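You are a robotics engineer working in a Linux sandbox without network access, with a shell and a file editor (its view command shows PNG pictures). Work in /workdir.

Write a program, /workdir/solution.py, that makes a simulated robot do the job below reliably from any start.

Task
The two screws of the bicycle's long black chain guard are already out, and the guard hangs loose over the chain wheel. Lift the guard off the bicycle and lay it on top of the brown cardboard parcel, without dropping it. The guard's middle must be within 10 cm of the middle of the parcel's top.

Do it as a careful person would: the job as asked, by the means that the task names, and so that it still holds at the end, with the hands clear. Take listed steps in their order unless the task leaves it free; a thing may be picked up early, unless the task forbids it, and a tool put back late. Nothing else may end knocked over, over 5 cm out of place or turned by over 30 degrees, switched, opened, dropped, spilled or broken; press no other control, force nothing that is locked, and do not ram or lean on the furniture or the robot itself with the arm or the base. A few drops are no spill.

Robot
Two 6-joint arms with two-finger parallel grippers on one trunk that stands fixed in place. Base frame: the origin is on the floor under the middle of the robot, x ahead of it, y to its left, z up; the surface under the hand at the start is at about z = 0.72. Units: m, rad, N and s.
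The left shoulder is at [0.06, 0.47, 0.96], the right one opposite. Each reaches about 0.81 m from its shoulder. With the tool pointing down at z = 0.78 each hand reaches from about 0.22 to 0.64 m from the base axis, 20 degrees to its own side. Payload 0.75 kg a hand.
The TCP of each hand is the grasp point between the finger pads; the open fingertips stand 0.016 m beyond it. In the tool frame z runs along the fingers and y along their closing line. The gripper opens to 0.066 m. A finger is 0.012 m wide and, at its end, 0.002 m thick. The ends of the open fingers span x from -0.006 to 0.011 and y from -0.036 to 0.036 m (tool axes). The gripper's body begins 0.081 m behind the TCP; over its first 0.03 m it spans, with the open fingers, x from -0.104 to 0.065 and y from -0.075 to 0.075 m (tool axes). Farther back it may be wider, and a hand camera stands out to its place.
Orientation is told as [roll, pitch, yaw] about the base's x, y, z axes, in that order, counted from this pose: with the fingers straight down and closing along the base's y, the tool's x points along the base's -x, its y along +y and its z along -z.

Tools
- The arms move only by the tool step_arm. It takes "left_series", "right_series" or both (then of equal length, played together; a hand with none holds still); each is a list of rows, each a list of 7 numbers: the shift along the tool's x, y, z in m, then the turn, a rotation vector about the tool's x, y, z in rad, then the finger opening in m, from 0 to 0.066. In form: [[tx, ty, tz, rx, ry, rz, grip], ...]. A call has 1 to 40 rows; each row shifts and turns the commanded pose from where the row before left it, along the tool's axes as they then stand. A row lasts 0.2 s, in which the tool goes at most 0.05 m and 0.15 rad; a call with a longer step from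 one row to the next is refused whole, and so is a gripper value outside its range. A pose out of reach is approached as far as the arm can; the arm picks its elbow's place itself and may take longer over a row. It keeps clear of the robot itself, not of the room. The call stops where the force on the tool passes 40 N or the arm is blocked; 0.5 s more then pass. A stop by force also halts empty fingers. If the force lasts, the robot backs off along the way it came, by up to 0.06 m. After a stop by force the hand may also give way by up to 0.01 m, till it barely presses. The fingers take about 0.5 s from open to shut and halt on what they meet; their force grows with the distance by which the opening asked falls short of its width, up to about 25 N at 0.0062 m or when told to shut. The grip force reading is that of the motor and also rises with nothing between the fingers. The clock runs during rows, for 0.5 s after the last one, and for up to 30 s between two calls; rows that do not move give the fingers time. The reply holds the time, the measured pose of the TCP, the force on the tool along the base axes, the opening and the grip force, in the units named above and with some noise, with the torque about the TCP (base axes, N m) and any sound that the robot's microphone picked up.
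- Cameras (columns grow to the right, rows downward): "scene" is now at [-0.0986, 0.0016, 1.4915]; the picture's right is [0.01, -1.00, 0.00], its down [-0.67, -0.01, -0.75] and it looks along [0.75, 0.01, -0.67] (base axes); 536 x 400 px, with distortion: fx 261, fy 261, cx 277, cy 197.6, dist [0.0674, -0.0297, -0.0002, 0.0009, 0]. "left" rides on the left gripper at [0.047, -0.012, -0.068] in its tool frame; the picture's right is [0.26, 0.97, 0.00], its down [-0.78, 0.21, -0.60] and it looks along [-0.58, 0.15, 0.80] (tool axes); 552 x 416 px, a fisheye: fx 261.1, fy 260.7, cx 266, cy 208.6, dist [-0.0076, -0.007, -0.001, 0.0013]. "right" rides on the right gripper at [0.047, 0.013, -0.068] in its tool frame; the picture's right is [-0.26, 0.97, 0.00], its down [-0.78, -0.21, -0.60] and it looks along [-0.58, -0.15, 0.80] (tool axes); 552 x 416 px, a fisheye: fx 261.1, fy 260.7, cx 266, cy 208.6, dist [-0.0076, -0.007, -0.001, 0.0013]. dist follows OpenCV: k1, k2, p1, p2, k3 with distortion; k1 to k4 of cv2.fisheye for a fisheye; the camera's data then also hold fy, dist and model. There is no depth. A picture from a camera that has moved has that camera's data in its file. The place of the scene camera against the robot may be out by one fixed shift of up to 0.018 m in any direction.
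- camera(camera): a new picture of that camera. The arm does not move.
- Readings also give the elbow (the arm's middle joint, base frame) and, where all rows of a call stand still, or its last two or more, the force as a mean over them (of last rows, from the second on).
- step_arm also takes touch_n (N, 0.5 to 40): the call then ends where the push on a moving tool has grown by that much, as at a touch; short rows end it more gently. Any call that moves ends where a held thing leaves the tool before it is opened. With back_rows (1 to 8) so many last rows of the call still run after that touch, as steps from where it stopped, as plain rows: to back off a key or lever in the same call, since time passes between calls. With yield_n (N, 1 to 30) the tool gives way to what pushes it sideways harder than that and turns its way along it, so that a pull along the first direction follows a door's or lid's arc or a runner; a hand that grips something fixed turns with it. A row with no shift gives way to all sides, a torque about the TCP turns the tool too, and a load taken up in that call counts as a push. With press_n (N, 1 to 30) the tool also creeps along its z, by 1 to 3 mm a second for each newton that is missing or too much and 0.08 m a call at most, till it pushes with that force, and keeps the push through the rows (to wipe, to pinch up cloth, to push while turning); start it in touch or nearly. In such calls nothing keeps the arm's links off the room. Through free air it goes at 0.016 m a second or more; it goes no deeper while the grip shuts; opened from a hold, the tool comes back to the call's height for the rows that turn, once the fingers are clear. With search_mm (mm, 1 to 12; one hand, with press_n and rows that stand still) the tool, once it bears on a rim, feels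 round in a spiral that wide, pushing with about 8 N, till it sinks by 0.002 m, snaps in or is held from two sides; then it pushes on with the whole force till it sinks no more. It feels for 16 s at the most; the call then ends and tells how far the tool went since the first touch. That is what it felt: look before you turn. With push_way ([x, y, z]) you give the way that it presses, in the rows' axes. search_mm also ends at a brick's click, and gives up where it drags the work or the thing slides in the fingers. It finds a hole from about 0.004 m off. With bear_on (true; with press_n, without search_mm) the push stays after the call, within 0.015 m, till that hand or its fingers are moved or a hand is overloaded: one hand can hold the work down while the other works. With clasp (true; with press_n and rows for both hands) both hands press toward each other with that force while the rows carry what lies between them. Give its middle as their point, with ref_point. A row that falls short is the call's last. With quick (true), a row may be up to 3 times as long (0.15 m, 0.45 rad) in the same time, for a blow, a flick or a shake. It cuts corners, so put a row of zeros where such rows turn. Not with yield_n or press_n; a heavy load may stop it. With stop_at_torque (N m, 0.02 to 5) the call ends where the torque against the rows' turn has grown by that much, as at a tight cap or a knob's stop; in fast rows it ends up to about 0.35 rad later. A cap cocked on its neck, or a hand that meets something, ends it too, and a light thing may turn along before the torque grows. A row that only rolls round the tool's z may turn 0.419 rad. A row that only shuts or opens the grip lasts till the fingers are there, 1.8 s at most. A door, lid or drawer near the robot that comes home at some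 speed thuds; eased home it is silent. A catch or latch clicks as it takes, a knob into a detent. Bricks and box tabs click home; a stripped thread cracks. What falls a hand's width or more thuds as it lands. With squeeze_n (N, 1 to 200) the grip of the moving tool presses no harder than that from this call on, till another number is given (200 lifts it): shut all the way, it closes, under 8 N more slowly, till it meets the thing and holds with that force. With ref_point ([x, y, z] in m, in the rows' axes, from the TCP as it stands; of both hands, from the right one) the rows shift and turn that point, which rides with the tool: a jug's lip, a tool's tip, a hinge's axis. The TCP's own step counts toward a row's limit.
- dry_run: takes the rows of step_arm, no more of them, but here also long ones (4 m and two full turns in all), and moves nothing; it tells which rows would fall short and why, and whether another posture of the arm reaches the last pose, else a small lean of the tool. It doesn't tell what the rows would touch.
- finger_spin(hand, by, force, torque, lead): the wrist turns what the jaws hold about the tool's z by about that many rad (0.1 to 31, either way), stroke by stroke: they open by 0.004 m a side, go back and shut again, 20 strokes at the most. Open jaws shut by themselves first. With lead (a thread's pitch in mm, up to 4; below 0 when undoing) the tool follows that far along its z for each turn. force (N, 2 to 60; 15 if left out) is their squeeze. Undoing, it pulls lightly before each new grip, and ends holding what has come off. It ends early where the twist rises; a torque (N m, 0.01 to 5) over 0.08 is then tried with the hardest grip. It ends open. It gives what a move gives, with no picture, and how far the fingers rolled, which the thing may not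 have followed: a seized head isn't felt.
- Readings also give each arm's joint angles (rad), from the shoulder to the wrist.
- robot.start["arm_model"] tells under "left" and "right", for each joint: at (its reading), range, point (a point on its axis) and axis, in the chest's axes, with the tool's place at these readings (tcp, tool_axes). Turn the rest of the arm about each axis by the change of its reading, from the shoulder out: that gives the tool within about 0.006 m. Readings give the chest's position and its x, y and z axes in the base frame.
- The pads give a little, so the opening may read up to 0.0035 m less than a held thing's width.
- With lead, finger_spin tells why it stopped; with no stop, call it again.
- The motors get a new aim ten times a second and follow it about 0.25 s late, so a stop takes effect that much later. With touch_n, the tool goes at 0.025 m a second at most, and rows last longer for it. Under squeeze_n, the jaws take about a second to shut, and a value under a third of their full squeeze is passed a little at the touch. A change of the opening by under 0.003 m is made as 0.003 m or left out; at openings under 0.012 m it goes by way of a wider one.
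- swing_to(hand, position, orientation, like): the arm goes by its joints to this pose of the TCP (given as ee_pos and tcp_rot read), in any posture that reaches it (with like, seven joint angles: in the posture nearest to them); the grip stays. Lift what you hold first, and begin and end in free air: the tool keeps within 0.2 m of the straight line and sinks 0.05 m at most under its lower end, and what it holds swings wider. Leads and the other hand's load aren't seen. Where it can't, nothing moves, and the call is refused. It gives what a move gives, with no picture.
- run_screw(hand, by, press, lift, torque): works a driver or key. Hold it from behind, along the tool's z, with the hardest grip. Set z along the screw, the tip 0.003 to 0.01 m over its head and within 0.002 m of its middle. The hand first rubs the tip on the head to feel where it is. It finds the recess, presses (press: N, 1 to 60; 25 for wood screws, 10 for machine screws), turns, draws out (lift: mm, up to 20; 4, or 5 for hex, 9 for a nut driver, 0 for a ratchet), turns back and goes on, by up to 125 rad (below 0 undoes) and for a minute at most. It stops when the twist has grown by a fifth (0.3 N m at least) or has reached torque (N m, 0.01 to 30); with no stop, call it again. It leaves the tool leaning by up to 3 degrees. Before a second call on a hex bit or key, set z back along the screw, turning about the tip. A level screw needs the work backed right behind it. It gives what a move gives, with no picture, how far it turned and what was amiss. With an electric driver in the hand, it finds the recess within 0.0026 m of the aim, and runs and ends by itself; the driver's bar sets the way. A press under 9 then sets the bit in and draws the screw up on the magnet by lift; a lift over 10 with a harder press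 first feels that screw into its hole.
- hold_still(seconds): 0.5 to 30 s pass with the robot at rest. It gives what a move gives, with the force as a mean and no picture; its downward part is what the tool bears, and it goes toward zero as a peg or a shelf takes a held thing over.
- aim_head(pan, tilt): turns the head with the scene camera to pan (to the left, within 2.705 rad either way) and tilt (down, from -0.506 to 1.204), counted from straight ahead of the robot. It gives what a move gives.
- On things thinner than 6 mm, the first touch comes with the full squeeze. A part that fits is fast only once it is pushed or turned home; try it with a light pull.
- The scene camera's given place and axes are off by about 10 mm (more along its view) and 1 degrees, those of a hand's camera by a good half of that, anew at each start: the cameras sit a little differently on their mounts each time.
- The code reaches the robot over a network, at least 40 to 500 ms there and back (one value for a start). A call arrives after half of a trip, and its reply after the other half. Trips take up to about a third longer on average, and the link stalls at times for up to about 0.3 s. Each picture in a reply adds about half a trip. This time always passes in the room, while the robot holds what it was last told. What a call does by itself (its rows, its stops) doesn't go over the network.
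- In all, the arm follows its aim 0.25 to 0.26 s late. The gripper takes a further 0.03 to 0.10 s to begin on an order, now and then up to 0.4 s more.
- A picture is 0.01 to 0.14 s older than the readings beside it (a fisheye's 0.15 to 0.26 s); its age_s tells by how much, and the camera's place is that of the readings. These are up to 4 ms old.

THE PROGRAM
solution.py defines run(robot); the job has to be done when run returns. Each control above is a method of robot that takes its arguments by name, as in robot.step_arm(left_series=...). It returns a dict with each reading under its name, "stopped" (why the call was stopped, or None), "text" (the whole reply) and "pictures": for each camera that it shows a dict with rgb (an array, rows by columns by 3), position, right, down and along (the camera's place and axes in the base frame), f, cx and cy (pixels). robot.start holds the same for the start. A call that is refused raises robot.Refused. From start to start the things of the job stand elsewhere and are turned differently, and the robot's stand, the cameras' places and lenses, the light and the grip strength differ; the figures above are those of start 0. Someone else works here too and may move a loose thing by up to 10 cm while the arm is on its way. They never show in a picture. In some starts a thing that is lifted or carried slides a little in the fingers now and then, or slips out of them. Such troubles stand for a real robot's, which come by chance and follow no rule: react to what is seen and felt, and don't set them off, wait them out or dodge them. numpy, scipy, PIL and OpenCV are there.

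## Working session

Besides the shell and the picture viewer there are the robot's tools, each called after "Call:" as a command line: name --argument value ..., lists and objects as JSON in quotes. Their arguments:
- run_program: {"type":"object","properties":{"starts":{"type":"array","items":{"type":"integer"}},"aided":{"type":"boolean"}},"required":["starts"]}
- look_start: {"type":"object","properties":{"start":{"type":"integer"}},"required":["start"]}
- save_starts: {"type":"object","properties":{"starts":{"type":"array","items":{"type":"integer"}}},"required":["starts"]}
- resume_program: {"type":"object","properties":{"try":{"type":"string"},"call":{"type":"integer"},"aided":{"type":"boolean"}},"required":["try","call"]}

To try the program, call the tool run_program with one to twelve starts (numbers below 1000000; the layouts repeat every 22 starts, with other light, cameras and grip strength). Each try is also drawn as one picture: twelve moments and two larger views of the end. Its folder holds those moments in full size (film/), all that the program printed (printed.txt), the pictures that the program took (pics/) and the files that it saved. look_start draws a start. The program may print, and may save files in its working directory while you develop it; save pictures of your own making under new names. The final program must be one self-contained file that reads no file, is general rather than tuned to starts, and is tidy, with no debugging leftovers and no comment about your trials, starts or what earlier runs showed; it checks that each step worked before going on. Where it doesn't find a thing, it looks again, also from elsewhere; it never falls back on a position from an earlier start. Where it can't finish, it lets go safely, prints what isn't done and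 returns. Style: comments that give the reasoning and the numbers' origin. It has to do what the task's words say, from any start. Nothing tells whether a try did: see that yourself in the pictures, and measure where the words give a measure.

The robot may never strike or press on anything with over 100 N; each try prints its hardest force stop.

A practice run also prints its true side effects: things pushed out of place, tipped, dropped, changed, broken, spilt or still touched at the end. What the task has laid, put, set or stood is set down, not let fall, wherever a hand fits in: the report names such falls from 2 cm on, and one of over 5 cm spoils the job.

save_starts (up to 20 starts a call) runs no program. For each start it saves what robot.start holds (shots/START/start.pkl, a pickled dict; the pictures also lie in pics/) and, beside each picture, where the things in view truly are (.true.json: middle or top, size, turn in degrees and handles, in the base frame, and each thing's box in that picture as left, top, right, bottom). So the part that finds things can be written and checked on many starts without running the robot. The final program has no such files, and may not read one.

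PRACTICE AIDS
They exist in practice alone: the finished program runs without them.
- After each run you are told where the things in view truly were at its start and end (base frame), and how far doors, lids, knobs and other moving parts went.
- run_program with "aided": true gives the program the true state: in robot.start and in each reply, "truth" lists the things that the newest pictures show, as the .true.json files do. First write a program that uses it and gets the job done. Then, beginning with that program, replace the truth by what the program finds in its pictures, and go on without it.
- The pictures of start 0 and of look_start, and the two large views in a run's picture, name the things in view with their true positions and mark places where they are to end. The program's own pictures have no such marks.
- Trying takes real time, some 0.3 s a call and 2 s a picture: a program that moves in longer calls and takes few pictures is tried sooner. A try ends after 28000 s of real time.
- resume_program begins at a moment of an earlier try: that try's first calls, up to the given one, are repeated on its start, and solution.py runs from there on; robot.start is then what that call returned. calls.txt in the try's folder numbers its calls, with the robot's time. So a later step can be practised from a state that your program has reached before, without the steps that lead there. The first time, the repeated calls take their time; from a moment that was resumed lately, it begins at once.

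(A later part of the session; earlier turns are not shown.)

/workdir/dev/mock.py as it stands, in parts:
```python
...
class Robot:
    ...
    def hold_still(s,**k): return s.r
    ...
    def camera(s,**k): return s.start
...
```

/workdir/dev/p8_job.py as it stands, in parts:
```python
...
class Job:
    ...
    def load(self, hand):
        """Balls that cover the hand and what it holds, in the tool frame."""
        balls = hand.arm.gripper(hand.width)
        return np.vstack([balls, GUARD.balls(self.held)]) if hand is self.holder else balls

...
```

```bash
cd /workdir; cat dev/p7_plan.py; sed -n 420,640p solution.py
```

```text
# ---------------------------------------------------------------- choosing grasps and places

def fingers_at(tip, way, line):
    """Both tool poses whose fingers end at `tip`, point this way and close along this line."""
    # The middle of the fingers' ends lies at x = 0.003, z = 0.017 in the tool frame.
    return [pose(axes(way, side * np.asarray(line)), tip) @ pose(position=[-0.003, 0, -0.017])
            for side in (1, -1)]


class Grasps:
    """A family of grasps in the guard's frame. Rows: cost, tools before and after closing."""

    def __init__(self, openings, widths, hinge, slants, side, looks, rows):
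        self.opening, self.release = openings           # going in and going out
        self.widths = widths                            # the fingers' range once they hold
        # The guard is laid face down, at one of these slants on the edge that is away from the
        # hand. That edge, its hinge when let go, is the line y = hinge[0] - hinge[1] * x.
        self.hinge = np.array([0, hinge[0], Guard.FACE])
        self.rests = pose(about(X, np.radians(180 + np.array(slants))) @ about(Z, hinge[1]))
        costs, before, after = zip(*rows)
        self.costs, self.tools = np.repeat(costs, len(before[0])), np.concatenate(before)
        self.held = inverse(np.concatenate(after))
        # On its way in the tool stops to look, (aside, back) by so much: seen from one side of the
        # closing line, the part between the fingers is not edge on.
        line = self.tools[:, :3, 1] * np.sign(self.tools[:, :3, 1] @ side)[:, None]
        self.looks = np.stack([backed(shifted(self.tools, aside * line), back) for aside, back in looks])


def edge_grasps():
    """One finger on the face and one on the flange's rim, from the flange's side.

    On the bicycle the best room for the inner finger is at x = 0.04, between the chain stay
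    and the chain wheel, and only with the hand tilted well off the chain. The camera has to
    look towards the nose: the plain tail does not show where along the guard the hand is.
    """
    def flat(lean):
        return np.array([np.sin(lean), -np.cos(lean), 0])

    def row(cost, x, lean, way, line, swung):
        # The inner finger passes the rim at 7 mm and reaches 17 mm beyond it.
        depth = 0.017 / np.cos(lean) ** 0.3
        tip = [x, Guard.TOP, Guard.RIM] + axes(way, line) @ [0, -0.022, depth]
        return (cost, fingers_at(tip, way, line)[:1],
                fingers_at([x, Guard.TOP, 0] + depth * flat(lean), flat(swung), -Z)[:1])

    rows = []
    for tilt, lean in product(np.radians([22, 25, 29, 33]), np.radians(np.arange(-60, 41, 4))):
        rows.append(row(((tilt - 0.44) / 0.15) ** 2 + ((lean - 0.2) / 0.8) ** 2, 0.04, lean,
                        np.cos(tilt) * flat(lean) - np.sin(tilt) * Z,
                        -np.cos(tilt) * Z - np.sin(tilt) * np.minimum(flat(lean), 0), lean))
    # A last resort for an arm that comes from far ahead: over the top of the chain wheel. So far
    # from its middle the guard swings in the fingers, until its flange lies along them.
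    tilted = about(X, np.radians(34))
    for lean in np.radians([-56, -50, -44]):
        rows.append(row(10, 0.13, lean, tilted @ flat(lean), -tilted @ Z, np.radians(-80)))
    return Grasps((0.058, 0.066), (0.024, 0.053), (-0.0064, 0.148), [-25, -32, -39, -46],
                  Z, [(0.06, 0.1), (0, 0.055), (0, 0.022)], rows)


def flange_grasps():
    """The flange pinched from the hollow side, 20 of its 30 mm deep."""
    rows = []
    for x in np.arange(-0.02, 0.08, 0.015):
        for lean in np.radians(np.arange(-48, 49, 12)):
            tools = fingers_at([x, Guard.TOP - 0.001, Guard.RIM + 0.02], [np.tan(lean), 0, 1], Y)
            rows.append((((x - Guard.WEIGHT[0]) / 0.05) ** 2 + (lean / 0.9) ** 2, tools, tools))
    return Grasps((0.034, 0.034), (0.0012, 0.008), (Guard.TOP, 0), [0],
                  Y, [(0.045, 0.11), (0, 0.04)], rows)


def belly_grasps():
    """The plate pinched from its free edge, opposite a hand with the edge grasp.

    In mid-air the fingers go on square and 27 mm deep. Face up on the counter the plate is only
    30 mm above it: the hand has to dip 38 degrees, and gets 20 mm between its fingers.
    """
    rows, edge = [], np.array([Guard.WEIGHT[0], -0.013, Guard.FACE])
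    for dip, depth, aside in ((0, 0.027, 0), (np.radians(38), 0.02, 0.006)):
        dipped = pose(about(X, -dip), edge) @ pose(position=aside * Z - edge)
        for lean in np.radians(np.arange(-40, 41, 10)):
            tools = fingers_at(edge + depth * Y, [np.tan(lean), 1, 0], Z)[:1]
            rows.append(((lean / 0.7) ** 2 + dip, dipped @ tools, tools))
    return Grasps((0.04, 0.04), (0.0012, 0.02), (Guard.TOP, 0), [30, 40, 50],
                  Z, [(0.1, 0.1), (0.025, 0.05)], rows)


EDGE, FLANGE, BELLY = edge_grasps(), flange_grasps(), belly_grasps()
HOVER = 0.06                        # height over the parcel at which the carrying ends


def tight(gap, least, ample):
    """A cost for clearance: none from `ample` on, 2 at `least`, and endless below that."""
    return np.where(gap < least, np.inf, 2 * np.clip((ample - gap) / (ample - least), 0, 1) ** 2)


def effort(start, joints):
    """A cost for the way between two postures."""
    return 0.2 * np.nan_to_num(np.abs(joints - start).sum(-1), nan=np.inf)


def unhooking(guard, bicycle):
    """Shifts of the hand that take the guard off the bicycle, counted from the grasp.

    The plate hangs behind the crank arm, and pulled outward it would only turn the crank: so
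    it rises in its own plane first. The front bracket holds the nose down until the guard has
    slid some 18 mm forward.
    """
    ahead, up, away = bicycle[:3, 0], unit(Z - guard[2, 2] * guard[:3, 2]), -bicycle[:3, 1]
    steps = [[3, 32, -1], [16, 42, 2], [19, 55, 8], [19, 68, 14], [19, 68, 35], [19, 68, 60]]
    return np.array(steps) / 1000 @ [ahead, up, away]


def rate_way_in(arm, room, stages, least, ample):
    """The cost of going through these stages (a stack of tool poses each) without a stumble."""
    q = arm.solve(stages)
    smooth = np.abs(np.diff(q, axis=0)).max((0, -1)) < 0.9
    q[:, ~smooth] = np.nan
    return 2 * arm.strain(q).max(0) + tight(room.clearance(arm, q, Arm.BODY).min(0), least, ample)


def resting_poses(family, held, opening):
    """Poses of the guard, in the parcel's frame, at which it or a finger just meets the top.

    It goes face down: face up it would perch on its rim, with the nose hanging below the top.
    The cost is mainly the distance from the middle, and how far the guard still has to sink.
    """
    points = np.vstack([GUARD.body, apply(inverse(held), np.vstack(Fingers(opening).hulls()))])

    def lowest(poses):
        at = apply(poses, points)
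        return np.where((np.abs(at[..., :2]) < Parcel.HALF).all(-1), at[..., 2], 1).min(1)

    spots = np.arange(-0.06, 0.061, 0.02)
    yaws = np.radians(np.arange(0, 360, 12))
    T = np.concatenate([standing(spots, spots, yaws, rest) for rest in family.rests])
    T[:, 2, 3] = -in_parts(lowest, T)
    weight = apply(T, Guard.WEIGHT)
    middle = apply(T, family.hinge) - family.hinge[1] * unit(T[:, :3, 1] * [1, 1, 0])
    off = np.linalg.norm(middle[:, :2], axis=1)
    good = (off < 0.061) & (np.abs(weight) < [*Parcel.HALF - 0.04, 0.032]).all(1)
    return T[good], ((off / 0.04) ** 2 + (weight[:, 2] / 0.025) ** 2 + 0.5 * T[:, 1, 0] ** 2)[good]


def leaving(tool, family, width):
    """Three tool poses on the way out from a guard that has been laid down: open, half, clear.

    Held from the side, the guard lies on the lower pad, which would drag it along. So that finger
    stays put while the other opens; then it tips up to 50 degrees and sinks to the box, so that
    the guard's edge slides down it as it draws away.
    """
    if family is FLANGE:
        return np.stack([tool, backed(tool, 0.02), backed(tool, 0.05)])
    up = tool[..., :3, 1] * np.sign(tool[..., 2:3, 1])
    tip = apply(tool, np.array([0.003, 0, 0.017])) - width / 2 * up
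    opened = shifted(tool, (family.release - width) / 2 * up)
    R = turn(unit(np.cross(Z, up)) * (np.radians(50) - np.arccos(up[..., 2:])))
    tipped = pose(R, tip - (R @ tip[..., None])[..., 0]) @ opened
    fingers = np.vstack(Fingers(family.release).hulls())
    lowest = apply(tipped, fingers[fingers[:, 2] > -0.05])[..., 2:].min(-2)    # their roots overhang
    tipped = shifted(tipped, (TABLE + Parcel.HEIGHT - 0.007 - lowest) * Z)
    return np.stack([opened, tipped, shifted(tipped, 0.004 * Z - 0.035 * unit(up * [1, 1, 0]))])


def rate_places(arm, room, parcel, family, held, opening):
    """Joint angles that lay the guard on the parcel, and their costs. The room lacks the parcel."""
    poses, costs = resting_poses(family, held, opening)
    tools = parcel @ poses @ inverse(held)
    q = arm.solve(np.concatenate([[shifted(tools, HOVER * Z), tools], leaving(tools, family, opening)]))
    body = (box_gap(apply(tools, Arm.BODY[:, :3]), *PARCEL.box(parcel)) - Arm.BODY[:, 3]).min(1)
    costs = costs + 2 * arm.strain(q).max(0) + tight(body, 0, 0.015)
    good = np.isfinite(costs) & (np.abs(np.diff(q, axis=0)).max((0, 2)) < 0.9)
    gap = np.minimum(room.clearance(arm, q[:2, good], np.vstack([Arm.BODY, GUARD.balls(held)])).min(0),
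                     room.clearance(arm, q[-1, good], Arm.BODY))
    return q[1, good], costs[good] + 2 * tight(gap, -0.005, 0.045)


def best_meeting(giver, taker, room, bicycle, held):
    """Where to pass the guard in mid-air: (cost, the giver's joints, the taker's grasp)."""
    chance, count = np.random.default_rng(0), 12000
    guards = pose(Rotation.random(count, chance).as_matrix(),
                  chance.uniform([0.25, -0.25, 1.0], [0.5, 0.25, 1.35], (count, 3)))
    tools = guards @ inverse(held)
    q = giver.arm.solve(np.stack([tools, backed(tools, 0.07)]))
    # Over the counter, which ends some 0.4 m from the bicycle, rather than over the floor.
    outside = np.maximum(-apply(inverse(bicycle), guards[:, :3, 3])[:, 1] - 0.27, 0)
    costs = 2 * giver.arm.strain(q).max(0) + effort(giver.q, q[0]) + (outside / 0.1) ** 2
    good = np.argsort(costs)[:600]
    gap = room.clearance(giver.arm, q[0, good], np.vstack([Arm.BODY, GUARD.balls(held)]))
    square = np.abs(BELLY.tools[:, 2, 2]) < 0.01
    stages = guards[good, None] @ np.stack([*BELLY.looks, BELLY.tools])[:, None, square]
    costs = ((costs[good] + tight(gap, 0.035, 0.08))[:, None] + BELLY.costs[square]
             + effort(taker.q, taker.arm.solve(stages[-1]))
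             + rate_way_in(taker.arm, room, stages, 0.035, 0.08))
    best, number = np.unravel_index(costs.argmin(), costs.shape)
    return costs.min(), q[0, good[best]], number
        `dark`: it looks black, which it does not at the glancing view of the hand that holds it.
        """
        self.lit, self.dark = lit, dark

        def left_of(points, ahead):
            return np.cross(Z, ahead)

        def at(line, z):
            return np.column_stack([line, np.full(len(line), z)])

        self.bend = edge_strip(at(self.BACK, self.FACE - self.ROUND), left_of, 0.002)
        self.bend[:, 0] -= self.ROUND * self.bend[:, 2]         # the axis of the rounded corner
        self.sheet = np.concatenate([
            edge_strip(at(self.BACK, self.RIM), -Z, 0.002),
            edge_strip(at(self.BELLY, self.FACE), left_of, 0.002)] + [
            edge_strip([[*end, self.RIM], [*end, self.FACE - self.ROUND]], -Y, 0.002)
            for end in self.BACK[[0, -1]]])
        sixths = np.radians(np.arange(0, 361, 60))
        hexagon = self.LOGO[:2] + np.column_stack([0.011 * np.cos(sixths), 0.009 * np.sin(sixths)])
        self.print = np.concatenate([edge_strip(at(line, self.FACE), left_of, 0.001) for line in (
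            hexagon, [[0.066, 0.029], [-0.006, 0.029]], [[0.007, 0.0135], [0.054, 0.0135]])])
        self.plate = np.vstack([self.BACK, self.BELLY]).astype(np.float32)
        spine = self.bend[5::12]
        self.inside = np.vstack([spine[:, 0] - 0.004 * spine[:, 2] + self.ROUND * Z,
                                 spine[4:, 0] - 0.024 * spine[4:, 2] + self.ROUND * Z])
        self.body = np.vstack([self.sheet[::5, 0], self.bend[::5, 0], self.inside])

    def balls(self, T):
        """Rows (x, y, z, radius) that cover the guard at T."""
        points = apply(T, self.body[::3])
        return np.column_stack([points, np.full(len(points), 0.005)])

    def covered(self, points, eye):
        """Which points the guard's own plate or flange hides from the eye."""
        sight = unit(eye - points)
        run = (self.FACE - points[:, 2]) / sight[:, 2]
        hidden = np.array([r > 0.004 and cv2.pointPolygonTest(self.plate, tuple(p), False) > 0
                           for r, p in zip(run, points[:, :2] + run[:, None] * sight[:, :2])])
        legs, gap = np.diff(self.BACK, axis=0), self.BACK[:-1] - points[:, None, :2]
        cross = sight[:, :1] * legs[:, 1] - sight[:, 1:2] * legs[:, 0] + 1e-12
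        run = (gap[..., 0] * legs[:, 1] - gap[..., 1] * legs[:, 0]) / cross
        share = (gap[..., 0] * sight[:, 1:2] - gap[..., 1] * sight[:, :1]) / cross
        depth = points[:, 2:] + run * sight[:, 2:]
        return hidden | ((run > 0.004) & (share >= 0) & (share <= 1)
                         & (depth > self.RIM) & (depth < self.FACE - self.ROUND)).any(1)

    def edges(self, eye):
        """The edges in sight; the rounded corner counts where it is the silhouette, or lit."""
        centre, ahead, out = np.moveaxis(self.bend, 1, 0)
        sight = eye - centre
        graze = unit(np.cross(ahead, sight))
        graze *= np.sign((graze * (out + Z)).sum(1, keepdims=True))
        flange, face = (sight * out).sum(1) > self.ROUND, eye[2] > self.FACE
        edges = [self.sheet, np.stack([centre + self.ROUND * graze, ahead, graze], 1)[flange != face]]
        for i in np.flatnonzero(np.diff(flange[10:])) + 10:     # where the flange curves out of sight
            top = centre[i] + self.ROUND * out[i]
            edges.append(edge_strip([top, [*top[:2], self.RIM]], out[i], 0.002))
        if self.lit and face:
            edges.append(np.stack([centre + self.ROUND * unit(out + Z), ahead, out - Z], 1)[flange])
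        if self.lit and unit(eye - self.LOGO)[2] > 0.2:
            edges.append(self.print)
        edges = np.concatenate(edges)
        return edges[~self.covered(edges[:, 0], eye)]

    def misfit(self, view, poses):
        """The plate has to lie on something dark, and its logo, if that is in sight, on gold."""
        cost = view.bright(apply(poses, self.inside)) * self.dark
        if self.lit and unit(apply(inverse(poses[0]), view.eye) - self.LOGO)[2] > 0.2:
            cost -= 0.2 * view.gold[view.cell(view.project(apply(poses, self.LOGO)))]
        return cost


def arc(centre, axis, radius, first=0, last=360):
    """Corners of an upright ring; angles in degrees, counted upward from the forward side."""
    ahead = unit(np.cross(axis, Z))
    angles = np.radians(np.linspace(first, last, round((last - first) / 10) + 1))[:, None]
    return centre + radius * (np.cos(angles) * ahead + np.sin(angles) * np.cross(ahead, unit(axis)))


class Bicycle:
    """The bicycle on its stand as tubes (corners, radius), measured in rectified pictures.

    Its frame lies on the floor under the crank axle: x forward, y to the rider's left, z up.
    """

    REAR, CRANK, FRONT = np.array([[-0.5, 0, 1.112], [0, 0, 1.058], [0.618, -0.04, 1.063]])
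    STEERED = [0.61, 0.75, 0.27]                # the front axle
    # Unscrewed, the guard drops onto the crank's boss: tail 25 degrees down, top leaning out.
    HANGING = pose(axes([0.094, -0.957, -0.276], [-0.409, -0.289, 0.866]), [-0.126, -0.057, 1.022])
    PEDAL = np.radians(221)                     # where the crank then points: back and down
    PLAIN = [(arc(REAR, Y, 0.327, 195, 345), 0.022),            # rear tyre
             (arc(REAR, Y, 0.338, 0, 180), 0.033),              # and with its mudguard
             (arc(FRONT, STEERED, 0.327, 170, 390), 0.021),     # front tyre
             ([[-0.04, 0, 1.16], [-0.24, 0, 1.68]], 0.015),     # seat tube
             ([[0.09, 0, 1.145], [0.39, 0, 1.43]], 0.015),      # down tube
             ([[-0.48, -0.055, 1.14], [-0.22, -0.02, 1.55]], 0.009)]    # seat stay
    OTHER = [(arc(FRONT, STEERED, 0.34, 30, 170), 0.033),       # front mudguard
             ([[0.09, 0, 1.145], CRANK, [-0.04, 0, 1.16]], 0.018),
             ([[0.618, -0.04, 1.063], [0.52, -0.03, 1.17], [0.42, 0, 1.39]], 0.055),    # fork
             ([[0.42, 0, 1.39], [0.28, 0, 1.72]], 0.035),       # head tube
             ([[0.33, 0, 1.6], [-0.22, 0, 1.62]], 0.016),       # top tube
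             ([[0.28, 0, 1.72], [0.17, -0.16, 1.7], [0, -0.07, 1.63]], 0.04),   # handlebar
             ([[-0.87, -0.06, 1.52], [-0.27, -0.06, 1.52]], 0.02),      # rack
             ([[-0.6, -0.07, 1.52], [-0.5, -0.07, 1.112]], 0.01),
             ([[-0.5, -0.085, 1.11], [-0.5, 0.085, 1.11]], 0.04),       # rear hub
             ([[-0.51, -0.08, 1.1], [-0.54, -0.08, 1.09]], 0.018),      # the stand's catch
             ([[-0.5, -0.073, 1.11], [-0.463, -0.133, 0.73], [-0.463, 0.133, 0.73]], 0.012),   # stand
             ([[0, -0.025, 1.058], [-0.15, -0.032, 1.078], [-0.5, -0.055, 1.112]], 0.011),
             ([[-0.24, -0.04, 1.1], [-0.24, -0.078, 1.115]], 0.009),    # the guard's rear bracket
             ([[0, -0.047, 1.154], [-0.5, -0.047, 1.15]], 0.006),       # chain
             ([[0, -0.047, 0.96], [-0.5, -0.047, 1.07]], 0.006),
             (arc(CRANK - 0.047 * Y, Y, 0.096), 0.006),                 # chain wheel
             (arc(CRANK - 0.047 * Y, Y, 0.05), 0.006),
             ([[0, -0.08, 1.058], CRANK], 0.018),
             (arc(REAR, Y, 0.23), 0.02), (arc(REAR, Y, 0.13), 0.03),    # spokes
             (arc(FRONT, STEERED, 0.23), 0.02), (arc(FRONT, STEERED, 0.13), 0.03)]

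    def __init__(self):
        self.tubes = [(*along(corners, 0.004), radius) for corners, radius in self.PLAIN]
        self.spine = np.vstack([points[::8] for points, _, _ in self.tubes])

    def edges(self, eye):
        """Both silhouettes of the tubes that stand out plainly."""
        strips = []
        for points, ahead, radius in self.tubes:
            out = unit(np.cross(ahead, eye - points))
            strips += [np.stack([points + s * radius * out, ahead, s * out], 1) for s in (1, -1)]
        return np.concatenate(strips)

    def misfit(self, view, poses):
        return view.bright(apply(poses, self.spine))

    def crank(self, angle):
        """The right crank, 0.178 m long, and its pedal, which hangs level."""
        end = self.CRANK + 0.178 * np.array([np.cos(angle), 0, np.sin(angle)])
        return [([self.CRANK - 0.085 * Y, end - 0.09 * Y], 0.009),
                (end + [[-0.023, -0.12, 0], [-0.023, -0.19, 0], [0.023, -0.19, 0], [0.023, -0.12, 0]], 0.018)]

    def balls(self, T, crank=None):
        """Rows (x, y, z, radius) that cover the bicycle standing at T."""
        tubes = self.PLAIN + self.OTHER + ([] if crank is None else self.crank(crank))
        parts = [(along(corners, 0.006)[0], radius) for corners, radius in tubes]
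        return np.vstack([np.column_stack([apply(T, p), np.full(len(p), r)]) for p, r in parts])


class Parcel:
    """The cardboard box, 0.30 x 0.22 x 0.15 m, about the middle of its top."""

    HALF, HEIGHT = np.array([0.15, 0.11]), 0.15

    def __init__(self):
        ring = np.array([[1, 1], [-1, 1], [-1, -1], [1, -1]]) * self.HALF
        self.top = np.column_stack([ring, np.zeros(4)])
        self.corners = np.vstack([self.top, self.top - self.HEIGHT * Z])

    def box(self, T):
        return shifted(T, -self.HEIGHT / 2 * T[:3, 2]), np.r_[self.HALF, self.HEIGHT / 2]

    def edges(self, eye):
        """The top's four edges, and the foot and outer uprights of the sides in sight."""
        ends = list(zip(self.top, np.roll(self.top, -1, 0)))
        normals = [unit(a + b) for a, b in ends]
        seen = [(eye - a) @ n > 0 for (a, _), n in zip(ends, normals)]
        down, strips = -self.HEIGHT * Z, []
        for i, ((a, b), normal) in enumerate(zip(ends, normals)):
            strips.append(edge_strip([a, b], Z if seen[i] else normal, 0.003))
            if seen[i]:
                strips.append(edge_strip([a + down, b + down], -Z, 0.003))
                strips += [edge_strip([c, c + down], unit(c - d), 0.003) for c, d, hidden in
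                           ((a, b, not seen[i - 1]), (b, a, not seen[(i + 1) % 4])) if hidden]
        return np.concatenate(strips)

    def misfit(self, view, poses):
        """Cardboard has to lie just inside the top's edges, and none well outside the box."""
        inner = along(np.vstack([self.top, self.top[:1]]) * 0.88, 0.04)[0]
        cells = view.cell(view.project(apply(poses, inner)))
        return 0.5 * ((1 - view.cardboard[cells]) * view.usable[cells]).mean(-1)


GUARD, LIT_GUARD = Guard(), Guard(lit=True)
HELD_GUARD, SHINY_GUARD = Guard(dark=False), Guard(lit=True, dark=False)
BICYCLE, PARCEL = Bicycle(), Parcel()


# ---------------------------------------------------------------- arms

class Arm:
    """Kinematics and bulk of one arm.

    Lengths and limits are those of robot.start["arm_model"], the limits less about 0.1 rad.
    The wrist stays bent its first way, by 0.2 rad or more: a straight one cannot follow rows.
    """

    UPPER, FORE, HAND = np.array([0.0596, 0, 0.3]), 0.3, 0.2
    LOW = np.array([-2.6, -1.7, 0.45, -2.95, 0.2, -2.95])
    HIGH = np.array([2.6, 1.18, 3.0, 2.95, 2.12, 2.95])
    LEVERS = np.array([5, 5, 4, 2, 2, 2])       # about how far a rad moves the load (dm)
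    # Folded with the fingers down, as the robot usually waits, or turned aside from there.
    RESTS = np.array([[waist, lean, 1.585, 0, 1.9, 0]
                      for waist in np.arange(-1.2, 1.3, 0.3) for lean in (-0.34, -0.55)])
    STRETCHED = 1.35                # with less at the elbow, friction tends to stop the arm
    # Rail, motor, wrist and the two cameras: (x, y, z, radius) in the tool frame.
    BODY = np.array([[0, y, -0.09, 0.023] for y in (-0.056, -0.028, 0, 0.028, 0.056)]
                    + [[0, 0, -0.12, 0.04], [0, 0, -0.16, 0.04], [0, 0, -0.2, 0.045],
                       [-0.05, 0, -0.105, 0.028], [-0.085, 0, -0.12, 0.034], [0.05, 0, -0.077, 0.022]])
    FINGER = np.array([[0.004, 0.002, 0.012, 0.005], [0.002, 0.006, -0.001, 0.008],
                       [0, 0.01, -0.016, 0.012], [0, 0.015, -0.036, 0.017], [0, 0.017, -0.06, 0.02]])

    def __init__(self, side):
        self.sign = -1 if side == "left" else 1
        self.shoulder = np.array([0.06, -0.47 * self.sign, 0.96])

    def links(self, q):
        """Tool pose and elbow at one set of joint angles, or at a stack."""
        q = np.moveaxis(np.asarray(q), -1, 0)
        R = about(self.sign * Z, q[0]) @ about(Y, q[1])
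        elbow = self.shoulder + R @ self.UPPER
        R = R @ about(Y, q[2])
        wrist = elbow + self.FORE * R[..., 2]
        R = R @ about(self.sign * Z, q[3]) @ about(Y, q[4]) @ about(self.sign * Z, q[5])
        return pose(R, wrist + self.HAND * R[..., 2]), elbow
```

```bash
cd /workdir; for f in $(ls -d runs/*/ | sort | awk -F'[/_]' '$2>=95'); do if grep -q -i "setback\|not done" $f/printed.txt 2>/dev/null; then echo "$f: $(grep -i 'setback\|not done' $f/printed.txt | cut -c1-70 | tr '\n' '|')"; fi; done; ls -d runs/*/ | awk -F'[/_]' '$2>=95' | wc -l; cat dev/vm.py; cat dev/dbgrun.py
```

```text
runs/100_start625/: Setback: the guard has left the hand|Setback: no hand can get at the guard|Setback: no hand can get at the guard|Setback: no hand can get at the guard|Setback: no hand can get at the guard|Setback: no hand can get at the guard|Not done: the guard was not seen lying on the parcel.|
runs/109_start500/: Setback: the guard has left the hand|Setback: the guard has left the hand|
runs/110_start704/: Setback: the arm stopped: the held thing left the tool|Setback: the guard has left the hand|
runs/110_start712/: Setback: the bicycle has been moved|Setback: the bicycle has been moved|Setback: the arm stopped: the held thing left the tool|Setback: the guard has left the hand|Setback: no hand can get at the guard|Setback: no hand can get at the guard|Not done: the guard was not seen lying on the parcel.|
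runs/110_start728/: Setback: the arm stopped: the held thing left the tool|Setback: the guard has left the hand|Setback: the arm stopped: stopped in row 26 (right hand): the force on|Setback: the arm stopped: stopped in row 27 (right hand): the force on|Setback: the arm stopped: stopped in row 24 (right hand): the force on|Setback: no hand can get at the guard|Not done: the guard was not seen lying on the parcel.|
runs/110_start736/: Setback: the arm stopped: the held thing left the tool|Setback: the guard has left the hand|Setback: no hand can get at the guard|Setback: no hand can get at the guard|Setback: no hand can get at the guard|Setback: no hand can get at the guard|Not done: the guard was not seen lying on the parcel.|
runs/110_start752/: Setback: the arm stopped: the held thing left the tool|Setback: the guard has left the hand|Setback: no hand can get at the guard|Setback: the bicycle, the parcel or the guard is not to be seen|Setback: the bicycle, the parcel or the guard is not to be seen|Setback: the bicycle, the parcel or the guard is not to be seen|Not done: the guard was not seen lying on the parcel.|
runs/110_start777/: Setback: the arm stopped: the held thing left the tool|Setback: the guard has left the hand|
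runs/111_start800/: Setback: the parcel is out of reach|Setback: the parcel is out of reach|
runs/111_start843/: Setback: the bicycle has been moved|Setback: the bicycle has been moved|Setback: the bicycle has been moved|Setback: the bicycle has been moved|Setback: the bicycle has been moved|Setback: the bicycle has been moved|Not done: the guard was not seen lying on the parcel.|
runs/112_start712/: Setback: the bicycle has been moved|Not done: the guard was not seen lying on the parcel.|
runs/112_start843/: Not done: the guard was not seen lying on the parcel.|
runs/116_start1106/: Setback: the arm stopped: out of reach|
runs/117_start1112/: Setback: the arm stopped: stopped in row 21 (right hand): the arm was |
runs/117_start1115/: Setback: the guard has left the hand|Setback: the guard has left the hand|Setback: the guard has left the hand|
122
from data import *
import sys,glob
ims=[]
for a in sys.argv[1:]:
    r,s,idx=a.split(':');L=pickle.load(open(f'../runs/{int(r):03d}_start{s}/log.pkl','rb'))
    for i in map(int,idx.split(',')):
        h,lens,place,us,N=L[i][:5];v=View(lens);v.place=place;m=L[i][5] if len(L[i])>5 else 'guard';m={'guard':GUARD,'lit':LIT_GUARD,'parcel':PARCEL,'bike':BICYCLE}[m]
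        ims.append(draw(v,[(apply(N,m.edges(apply(inverse(N),v.eye))[::2,0]),(0,255,0))] if N is not None else [],mask=False,text=f'{s}:{i} {h if isinstance(h,str) else ""}'))
save(mont(ims,min(3,len(ims)),(520,392)))
import pickle
def note(*a):
    with open('dbg.txt','a') as f: print(*a,file=f)
class DBG:
    LOG=[];ROUNDS=8
    @staticmethod
    def survey(job,v,score):
        DBG.LOG.append(('survey',v.lens,v.place,v.usable,job.guard,'guard'));pickle.dump(DBG.LOG,open('log.pkl','wb'))
        note(f'[{len(DBG.LOG)-1}] survey',np.round(1000*job.guard[:3,3]).astype(int),np.round(1000*job.parcel[:2,3]).astype(int),f's{score:.2f} z{job.guard[2,2]:.2f} cr{np.degrees(job.crank):.0f}')
    @staticmethod
    def say(*a): note(*[str(x)[:110] for x in a])
    @staticmethod
    def fit(tag,hand,v,N,s,m='guard'):
        DBG.LOG.append((tag,v.lens,v.place,v.usable,N,m));pickle.dump(DBG.LOG,open('log.pkl','wb'))
        o=f'[{len(DBG.LOG)-1}] {tag} {s:.2f}'
        if m!='parcel' and hand:
            I=inverse(hand.tool)@N;T=inverse(I)
            o+=f' '+','.join(f'{1000*x:.0f}' for x in T[:3,3])+(' z'+','.join(f'{100*x:.0f}' for x in T[:3,2]) if tag=='hold' else '')
        else: o+=f' {np.round(N[:3,3],3)} tilt{np.degrees(np.arccos(min(N[2,2],1))):.0f}'
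        note(o)
    @staticmethod
    def place(job,T,c):
        g=inverse(job.parcel)@T@job.held;note(f'place c{c:.1f} at{np.round(1000*g[:3,3]).astype(int)} roll{np.degrees(np.arccos(np.clip(g[2,2],-1,1))):.0f} yaw{np.degrees(np.arctan2(g[1,0],g[0,0])):.0f}')
    @staticmethod
    def truth(job):
        if 'truth' in job.robot.start:
            g={t['name']:t for t in job.robot.camera(camera='scene')['truth']}.get('chain guard',{});note('   truth',g.get('centre'),g.get('yaw'),g.get('tilt'),g.get('foot_top_z'))
    @staticmethod
    def variant(V):
        import os,re
        k=int(re.findall(r'start(\d+)',os.getcwd())[-1])//22;return V[k%len(V)]
    @staticmethod
    def step(job,hand,goal,stopped):
        o=f" {stopped[:60] if stopped else ''}{np.round(1000*(hand.tool[:3,3]-goal[:3,3])).astype(int)} {np.round(np.degrees(turn_of(hand.tool[:3,:3]@goal[:3,:3].T))).astype(int)} w{hand.width*1000:.0f}"
        if 'truth' in job.robot.start:
            t={t['name']:t for t in job.robot.camera(camera='scene')['truth']};g=t.get('chain guard')
            if g: o+=f" {np.round(1000*np.array(g['centre'])).astype(int)} {g['yaw']:.0f} {g['tilt']} {g['foot_top_z']} cr{t.get('pedal crank',{}).get('now')}"
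        note(o)
    @staticmethod
    def way(arm,room,load,path,band,spare,margin):
        f=lambda p:'/'.join(f'{1000*x:.0f}' for x in np.percentile(room.clearance(arm,p,load),[0,15,50]))
        if margin<.03 or spare<-.005: note(f'way m{margin} {f(path)} -> {f(band)} sp{1000*spare:.0f}')
_send=Hand.send
def _s(self,aims,**o):
    r=_send(self,aims,**o);e=np.linalg.norm(self.tool[:3,3]-aims[-1][:3,3])
    if r or e>.06:
        t=self.reply['text'];f=self.reply[self.side+'_contact_force']
        note(f"  ! t{self.reply['t']:.0f} n{len(aims)} {(r or '')[11:17]}{' F' if r and 'force' in r else (r or '')[28:60]} e{1000*e:.0f} p{np.round(1000*self.tool[:3,3]).astype(int)} q{np.round(self.q,2).tolist()} f{np.round(f).astype(int)}",)
    return r
Hand.send=_s
class Counting:
    def __init__(s,r): s.r=r;s.n=0;s.start=r.start;s.Refused=r.Refused
    def __getattr__(s,k):
        def f(**a):
            s.n+=1;return getattr(s.r,k)(**a)
        return f
SNAPS=[];JOB=[]
def snap(tag):
    j=JOB[0];F=[EDGE,FLANGE,BELLY,None]
    SNAPS.append(dict(tag=tag,call=j.robot.n,hands=[{k:getattr(h,k) for k in 'aim opening home bias slack mount stated'.split()} for h in j.hands],
        job={k:getattr(j,k) for k in 'bicycle parcel guard crank held offset'.split()},family=F.index(j.family),holder=j.hands.index(j.holder) if j.holder else None,
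        before=j.before and (j.before.lens,j.before.place,j.before.usable),args=ARGS[:]))
    pickle.dump(SNAPS,open('snaps.pkl','wb'));note(f'#{j.robot.n} {tag}')
ARGS=[]
def _wrap(cls,name,when=lambda *a,**k:True):
    f=getattr(cls,name)
    def g(self,*a,**k):
        if name=='grasp': ARGS[:]=[self.hands.index(a[0]),[EDGE,FLANGE,BELLY,None].index(a[1]),a[2]]
        elif when(*a,**k): snap(name)
        return f(self,*a,**k)
    setattr(cls,name,g)
_wrap(Hand,'grip',lambda o,s=200:o==0 and s<100);_wrap(Job,'hand_over');_wrap(Job,'lay');_wrap(Job,'grasp')
_init=Job.__init__
def _i(self,robot): JOB[:]=[self];_init(self,Counting(robot))
Job.__init__=_i
def restore(robot,run,call):
    s=[s for s in pickle.load(open(f'/workdir/runs/{run}/snaps.pkl','rb')) if s['call']==call][0];F=[EDGE,FLANGE,BELLY,None]
    j=Job.__new__(Job);JOB[:]=[j];j.robot=Counting(robot);j.hands=[];rep=robot.hold_still(seconds=.5) if 'left_ee_pos' not in robot.start else robot.start
    for side,d in zip(HANDS,s['hands']):
        h=Hand.__new__(Hand);h.robot,h.side,h.arm=j.robot,side,Arm(side);h.__dict__.update(d);h.read(rep);j.hands.append(h)
    j.__dict__.update(s['job']);j.family=F[s['family']];j.holder=None if s['holder'] is None else j.hands[s['holder']];j.before=None;j.tried=[]
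    if s['before']: j.before=View(s['before'][0]);j.before.place,j.before.usable=s['before'][1:]
    a=s['args'];return j,(a and (j.hands[a[0]],F[a[1]],a[2]))
```

```bash
cd /workdir; ls runs/117_start1115/pics/*left.png | tr '\n' ' '; python3 - <<'E'
import cv2,numpy as np,json
ims=[]
for n in ['026','064','098','126','141']:
    im=cv2.imread(f'runs/117_start1115/pics/{n}_left.png'); im=(255*(im/255.)**0.6).astype(np.uint8)
    cv2.putText(im,n,(5,20),0,0.7,(0,255,0),2); ims.append(im)
    j=json.load(open(f'runs/117_start1115/pics/{n}_left.json')); print(n,np.round(j['position'],3),np.round(j['along'],2))
im=cv2.imread('runs/117_start1115/pics/035_scene.png'); ims.append(cv2.resize(im,(552,416)))
cv2.imwrite('pics/a.jpg',np.vstack([np.hstack(ims[:3]),np.hstack(ims[3:])]))
E
```

```text
runs/117_start1115/pics/000_left.png runs/117_start1115/pics/011_left.png runs/117_start1115/pics/016_left.png runs/117_start1115/pics/021_left.png runs/117_start1115/pics/026_left.png runs/117_start1115/pics/052_left.png runs/117_start1115/pics/056_left.png runs/117_start1115/pics/060_left.png runs/117_start1115/pics/064_left.png runs/117_start1115/pics/090_left.png runs/117_start1115/pics/094_left.png runs/117_start1115/pics/098_left.png runs/117_start1115/pics/118_left.png runs/117_start1115/pics/123_left.png runs/117_start1115/pics/126_left.png runs/117_start1115/pics/141_left.png runs/117_start1115/pics/149_left.png runs/117_start1115/pics/158_left.png 026 [0.478 0.33  1.081] [ 0.47 -0.88  0.03]
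064 [0.471 0.327 1.103] [ 0.61 -0.76 -0.22]
098 [0.475 0.329 1.088] [ 0.54 -0.84 -0.09]
126 [0.483 0.331 1.066] [ 0.43 -0.89  0.14]
141 [0.423 0.298 1.127] [ 0.45 -0.88  0.15]
```

View /workdir/pics/a.jpg

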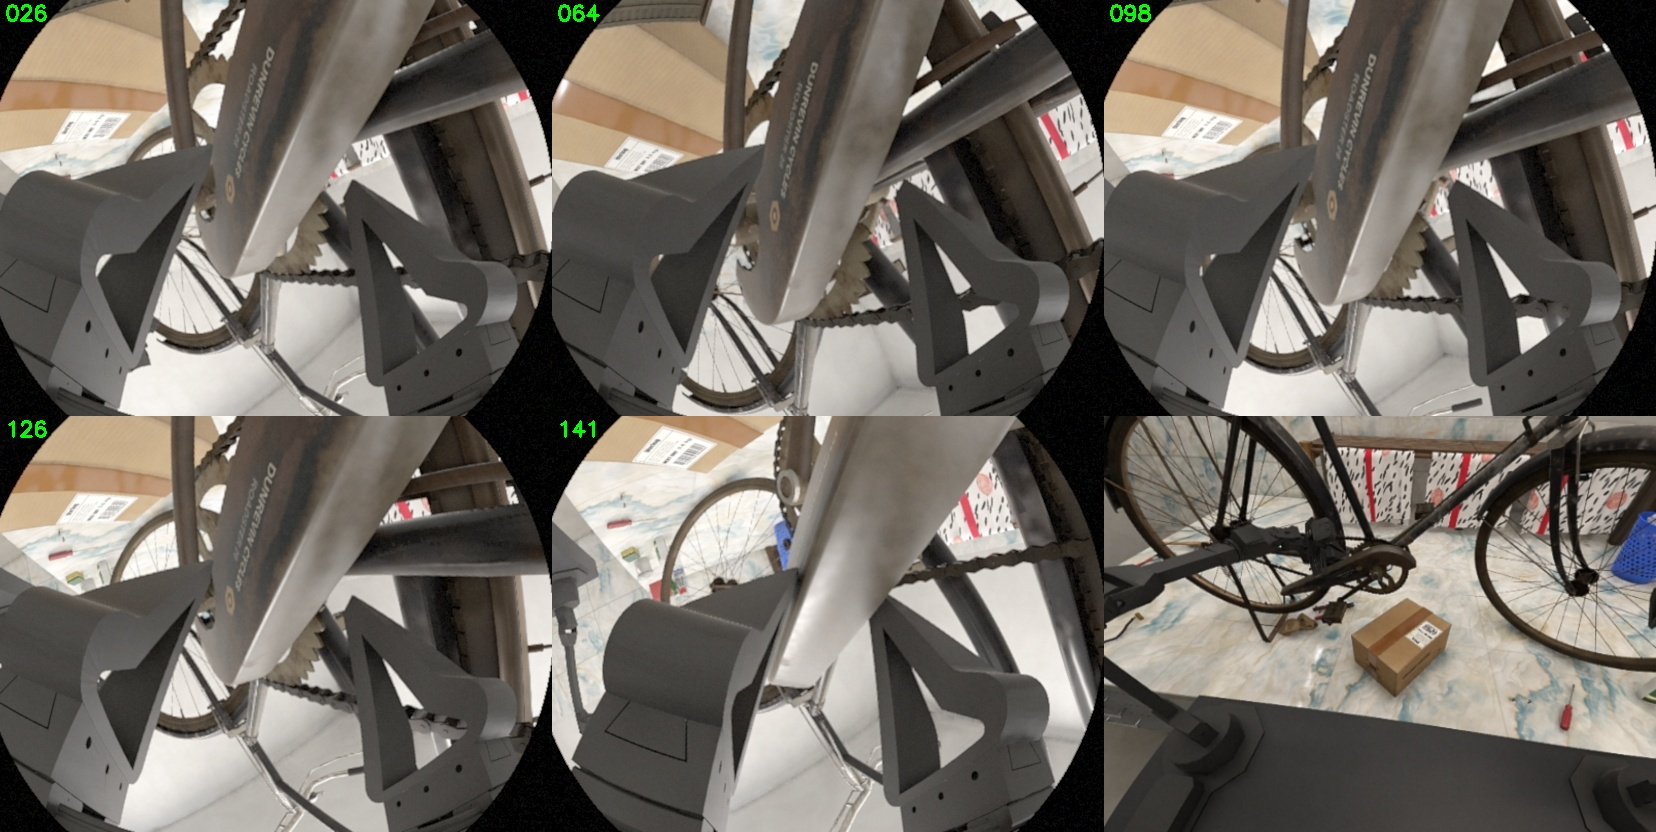

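```bash
cd /workdir; cat > solution.py <<'E'
import numpy as np
def run(robot):
    s=robot.start
    print(s['text'][:200] if s.get('stopped') else '', np.round(s['left_ee_pos'],4), s['left_tcp_rot'], 'w',s['left_grip_width'], s['left_finger_force'], s['left_contact_force'])
    robot.hold_still(seconds=0.5)
    r=robot.camera(camera='left')
    r=robot.camera(camera='scene')
    for t in r.get('truth',[]):
        if t['name'] in('chain guard','pedal crank'): print({k:t.get(k) for k in ('name','centre','yaw','tilt','foot_top_z','now')})
E
```

```text
(no output)
```

Call:
resume_program --try "117_start1115" --call 25 --aided true

```text
start 1115: the program ran to its end; ended at 44 s after 3 calls; force stops 0; side effects: chain guard is still touched; picture: runs/120_start1115/film.png
truly, at the start (base frame, m): chain guard middle [0.555, 0.273, 1.022], turned -92.0 degrees; parcel middle [0.485, 0.047, 0.795], turned -37.0 degrees; rear guard bracket middle [0.549, 0.387, 1.11], turned to 0.0 degrees (shut 0.0, open 0.0); front wheel middle [0.572, -0.471, 1.063], turned to -0.6 degrees (shut 0.0, open 360.0); rear sprocket middle [0.565, 0.647, 1.112], turned to -2.3 degrees (shut 0.0, open 360.0); right pedal middle [0.462, 0.282, 0.942], turned to 0.0 degrees (shut 0.0, open 360.0); rear wheel middle [0.612, 0.647, 1.112], turned to 0.0 degrees (shut 0.0, open 360.0); rear brake stirrup middle [0.609, 0.292, 1.053], slid to -0.0 (shut 0.0, open 0.004); front brake stirrup middle [0.589, -0.298, 1.407], slid to -0.0 (shut 0.0, open 0.004); flat screwdriver middle [0.356, -0.524, 0.731], turned -30.0 degrees; front guard screw middle [0.35, -0.4, 0.727], turned -90.0 degrees; bicycle middle [0.612, 0.374, 1.34], turned -90.0 degrees; bicycle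 stand middle [0.611, 0.63, 0.887], turned to -0.0 degrees (shut 0.0, open 72.0); rear guard screw middle [0.35, -0.35, 0.727], turned -90.0 degrees; pedal crank middle [0.599, 0.147, 1.058], turned to -1.0 degrees (shut 0.0, open 360.0)
truly, at the end (base frame, m): chain guard middle [0.555, 0.273, 1.021], turned -92.0 degrees; parcel middle [0.485, 0.047, 0.795], turned -37.0 degrees; rear brake stirrup middle [0.609, 0.292, 1.053], slid to -0.0 (shut 0.0, open 0.004); pedal crank middle [0.598, 0.147, 1.058], turned to -1.7 degrees (shut 0.0, open 360.0); right pedal middle [0.462, 0.28, 0.94], turned to 0.0 degrees (shut 0.0, open 360.0); front wheel middle [0.571, -0.471, 1.062], turned to -0.6 degrees (shut 0.0, open 360.0); left pedal middle [0.76, 0.014, 1.176], turned to 0.0 degrees (shut 0.0, open 360.0); long brake rod middle [0.588, -0.035, 1.269], slid to -0.0 (shut -0.001, open 0.005); bicycle middle [0.611, 0.374, 1.34], turned -90.0 degrees; rear sprocket middle [0.564, 0.647, 1.112], turned to -4.0 degrees (shut 0.0, open 360.0); rear wheel middle [0.611, 0.647, 1.112], turned to 0.0 degrees (shut 0.0, open 360.0); pliers handle middle [0.687, 0.386, 0.729], turned to -0.0 degrees (shut -13.0, open 22.0); front brake stirrup middle [0.587, -0.298, 1.406], slid to -0.0 (shut 0.0, open 0.004); stand catch middle [0.53, 0.681, 1.092], turned to -0.0 degrees (shut 0.0, open 90.0); combination pliers middle [0.715, 0.394, 0.728], turned -90.0 degrees; flat screwdriver middle [0.356, -0.524, 0.731], turned -30.0 degrees
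truly, parts that move: rear guard bracket turns from 0 (shut) to 0 (open) degrees: 0 at the start, 0 to 0 on the way, -0 at the end; front wheel turns from 0 (shut) to 360 (open) degrees: -0.6 at the start, -0.6 to -0.6 on the way, -0.6 at the end; rear sprocket turns from 0 (shut) to 360 (open) degrees: -2.3 at the start, -4 to -2.3 on the way, -4 at the end; right pedal turns from 0 (shut) to 360 (open) degrees: 0 at the start, 0 to 0 on the way, 0 at the end; rear wheel turns from 0 (shut) to 360 (open) degrees: 0 at the start, 0 to 0 on the way, 0 at the end; rear brake stirrup slides from 0 (shut) to 4 (open) mm: -0 at the start, -0 to -0 on the way, -0 at the end; front brake stirrup slides from 0 (shut) to 4 (open) mm: -0 at the start, -0 to -0 on the way, -0 at the end; bicycle stand turns from 0 (shut) to 72 (open) degrees: -0 at the start, -0 to -0 on the way, -0 at the end
 [0.5324 0.2453 1.0759] [0.852, -0.675, -1.852] w 0.0401 15.6 [9.0, -2.8, 0.0]
{'name': 'chain guard', 'centre': [0.555, 0.273, 1.021], 'yaw': -92.0, 'tilt': 107, 'foot_top_z': [0.865, 1.178], 'now': None}
{'name': 'pedal crank', 'centre': [0.598, 0.147, 1.058], 'yaw': None, 'tilt': None, 'foot_top_z': None, 'now': -1.6}
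```

Call:
resume_program --try "117_start1115" --call 26 --aided true

```text
start 1115: the program ran to its end; ended at 47 s after 3 calls; force stops 0; side effects: none; picture: runs/121_start1115/film.png
truly, at the start (base frame, m): chain guard middle [0.555, 0.273, 1.022], turned -92.0 degrees; parcel middle [0.485, 0.047, 0.795], turned -37.0 degrees; rear guard bracket middle [0.549, 0.387, 1.11], turned to 0.0 degrees (shut 0.0, open 0.0); front wheel middle [0.572, -0.471, 1.063], turned to -0.6 degrees (shut 0.0, open 360.0); rear sprocket middle [0.565, 0.647, 1.112], turned to -2.3 degrees (shut 0.0, open 360.0); right pedal middle [0.462, 0.282, 0.942], turned to 0.0 degrees (shut 0.0, open 360.0); rear wheel middle [0.612, 0.647, 1.112], turned to 0.0 degrees (shut 0.0, open 360.0); rear brake stirrup middle [0.609, 0.292, 1.053], slid to -0.0 (shut 0.0, open 0.004); front brake stirrup middle [0.589, -0.298, 1.407], slid to -0.0 (shut 0.0, open 0.004); flat screwdriver middle [0.356, -0.524, 0.731], turned -30.0 degrees; front guard screw middle [0.35, -0.4, 0.727], turned -90.0 degrees; bicycle middle [0.612, 0.374, 1.34], turned -90.0 degrees; bicycle stand middle [0.611, 0.63, 0.887], turned to -0.0 degrees (shut 0.0, open 72.0); rear guard screw middle [0.35, -0.35, 0.727], turned -90.0 degrees; pedal crank middle [0.599, 0.147, 1.058], turned to -1.0 degrees (shut 0.0, open 360.0)
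truly, at the end (base frame, m): chain guard middle [0.555, 0.272, 1.034], turned -92.0 degrees; parcel middle [0.485, 0.047, 0.795], turned -37.0 degrees; rear brake stirrup middle [0.609, 0.292, 1.053], slid to -0.0 (shut 0.0, open 0.004); pedal crank middle [0.599, 0.147, 1.058], turned to -1.7 degrees (shut 0.0, open 360.0); right pedal middle [0.462, 0.28, 0.94], turned to 0.0 degrees (shut 0.0, open 360.0); front wheel middle [0.572, -0.471, 1.063], turned to -0.6 degrees (shut 0.0, open 360.0); long brake rod middle [0.589, -0.035, 1.269], slid to -0.0 (shut -0.001, open 0.005); left pedal middle [0.761, 0.014, 1.176], turned to 0.0 degrees (shut 0.0, open 360.0); bicycle middle [0.612, 0.374, 1.34], turned -90.0 degrees; rear sprocket middle [0.565, 0.647, 1.113], turned to -4.2 degrees (shut 0.0, open 360.0); rear wheel middle [0.612, 0.647, 1.112], turned to 0.0 degrees (shut 0.0, open 360.0); front brake stirrup middle [0.589, -0.298, 1.407], slid to -0.0 (shut 0.0, open 0.004); flat screwdriver middle [0.356, -0.524, 0.731], turned -30.0 degrees; stand catch middle [0.53, 0.681, 1.092], turned to -0.0 degrees (shut 0.0, open 90.0); pliers handle middle [0.687, 0.386, 0.729], turned to -0.0 degrees (shut -13.0, open 22.0); bicycle stand middle [0.611, 0.63, 0.887], turned to -0.0 degrees (shut 0.0, open 72.0)
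truly, parts that move: rear guard bracket turns from 0 (shut) to 0 (open) degrees: 0 at the start, 0 to 0 on the way, 0 at the end; front wheel turns from 0 (shut) to 360 (open) degrees: -0.6 at the start, -0.6 to -0.6 on the way, -0.6 at the end; rear sprocket turns from 0 (shut) to 360 (open) degrees: -2.3 at the start, -4.2 to -2.3 on the way, -4.2 at the end; right pedal turns from 0 (shut) to 360 (open) degrees: 0 at the start, 0 to 0 on the way, 0 at the end; rear wheel turns from 0 (shut) to 360 (open) degrees: 0 at the start, 0 to 0 on the way, 0 at the end; rear brake stirrup slides from 0 (shut) to 4 (open) mm: -0 at the start, -0 to -0 on the way, -0 at the end; front brake stirrup slides from 0 (shut) to 4 (open) mm: -0 at the start, -0 to -0 on the way, -0 at the end; bicycle stand turns from 0 (shut) to 72 (open) degrees: -0 at the start, -0 to -0 on the way, -0 at the end
 [0.5253 0.2428 1.0971] [0.819, -0.672, -1.835] w 0.0338 14.1 [2.0, 1.3, -13.2]
{'name': 'chain guard', 'centre': [0.555, 0.272, 1.034], 'yaw': -92.0, 'tilt': 109, 'foot_top_z': [0.887, 1.18], 'now': None}
{'name': 'pedal crank', 'centre': [0.599, 0.147, 1.058], 'yaw': None, 'tilt': None, 'foot_top_z': None, 'now': -1.7}
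```

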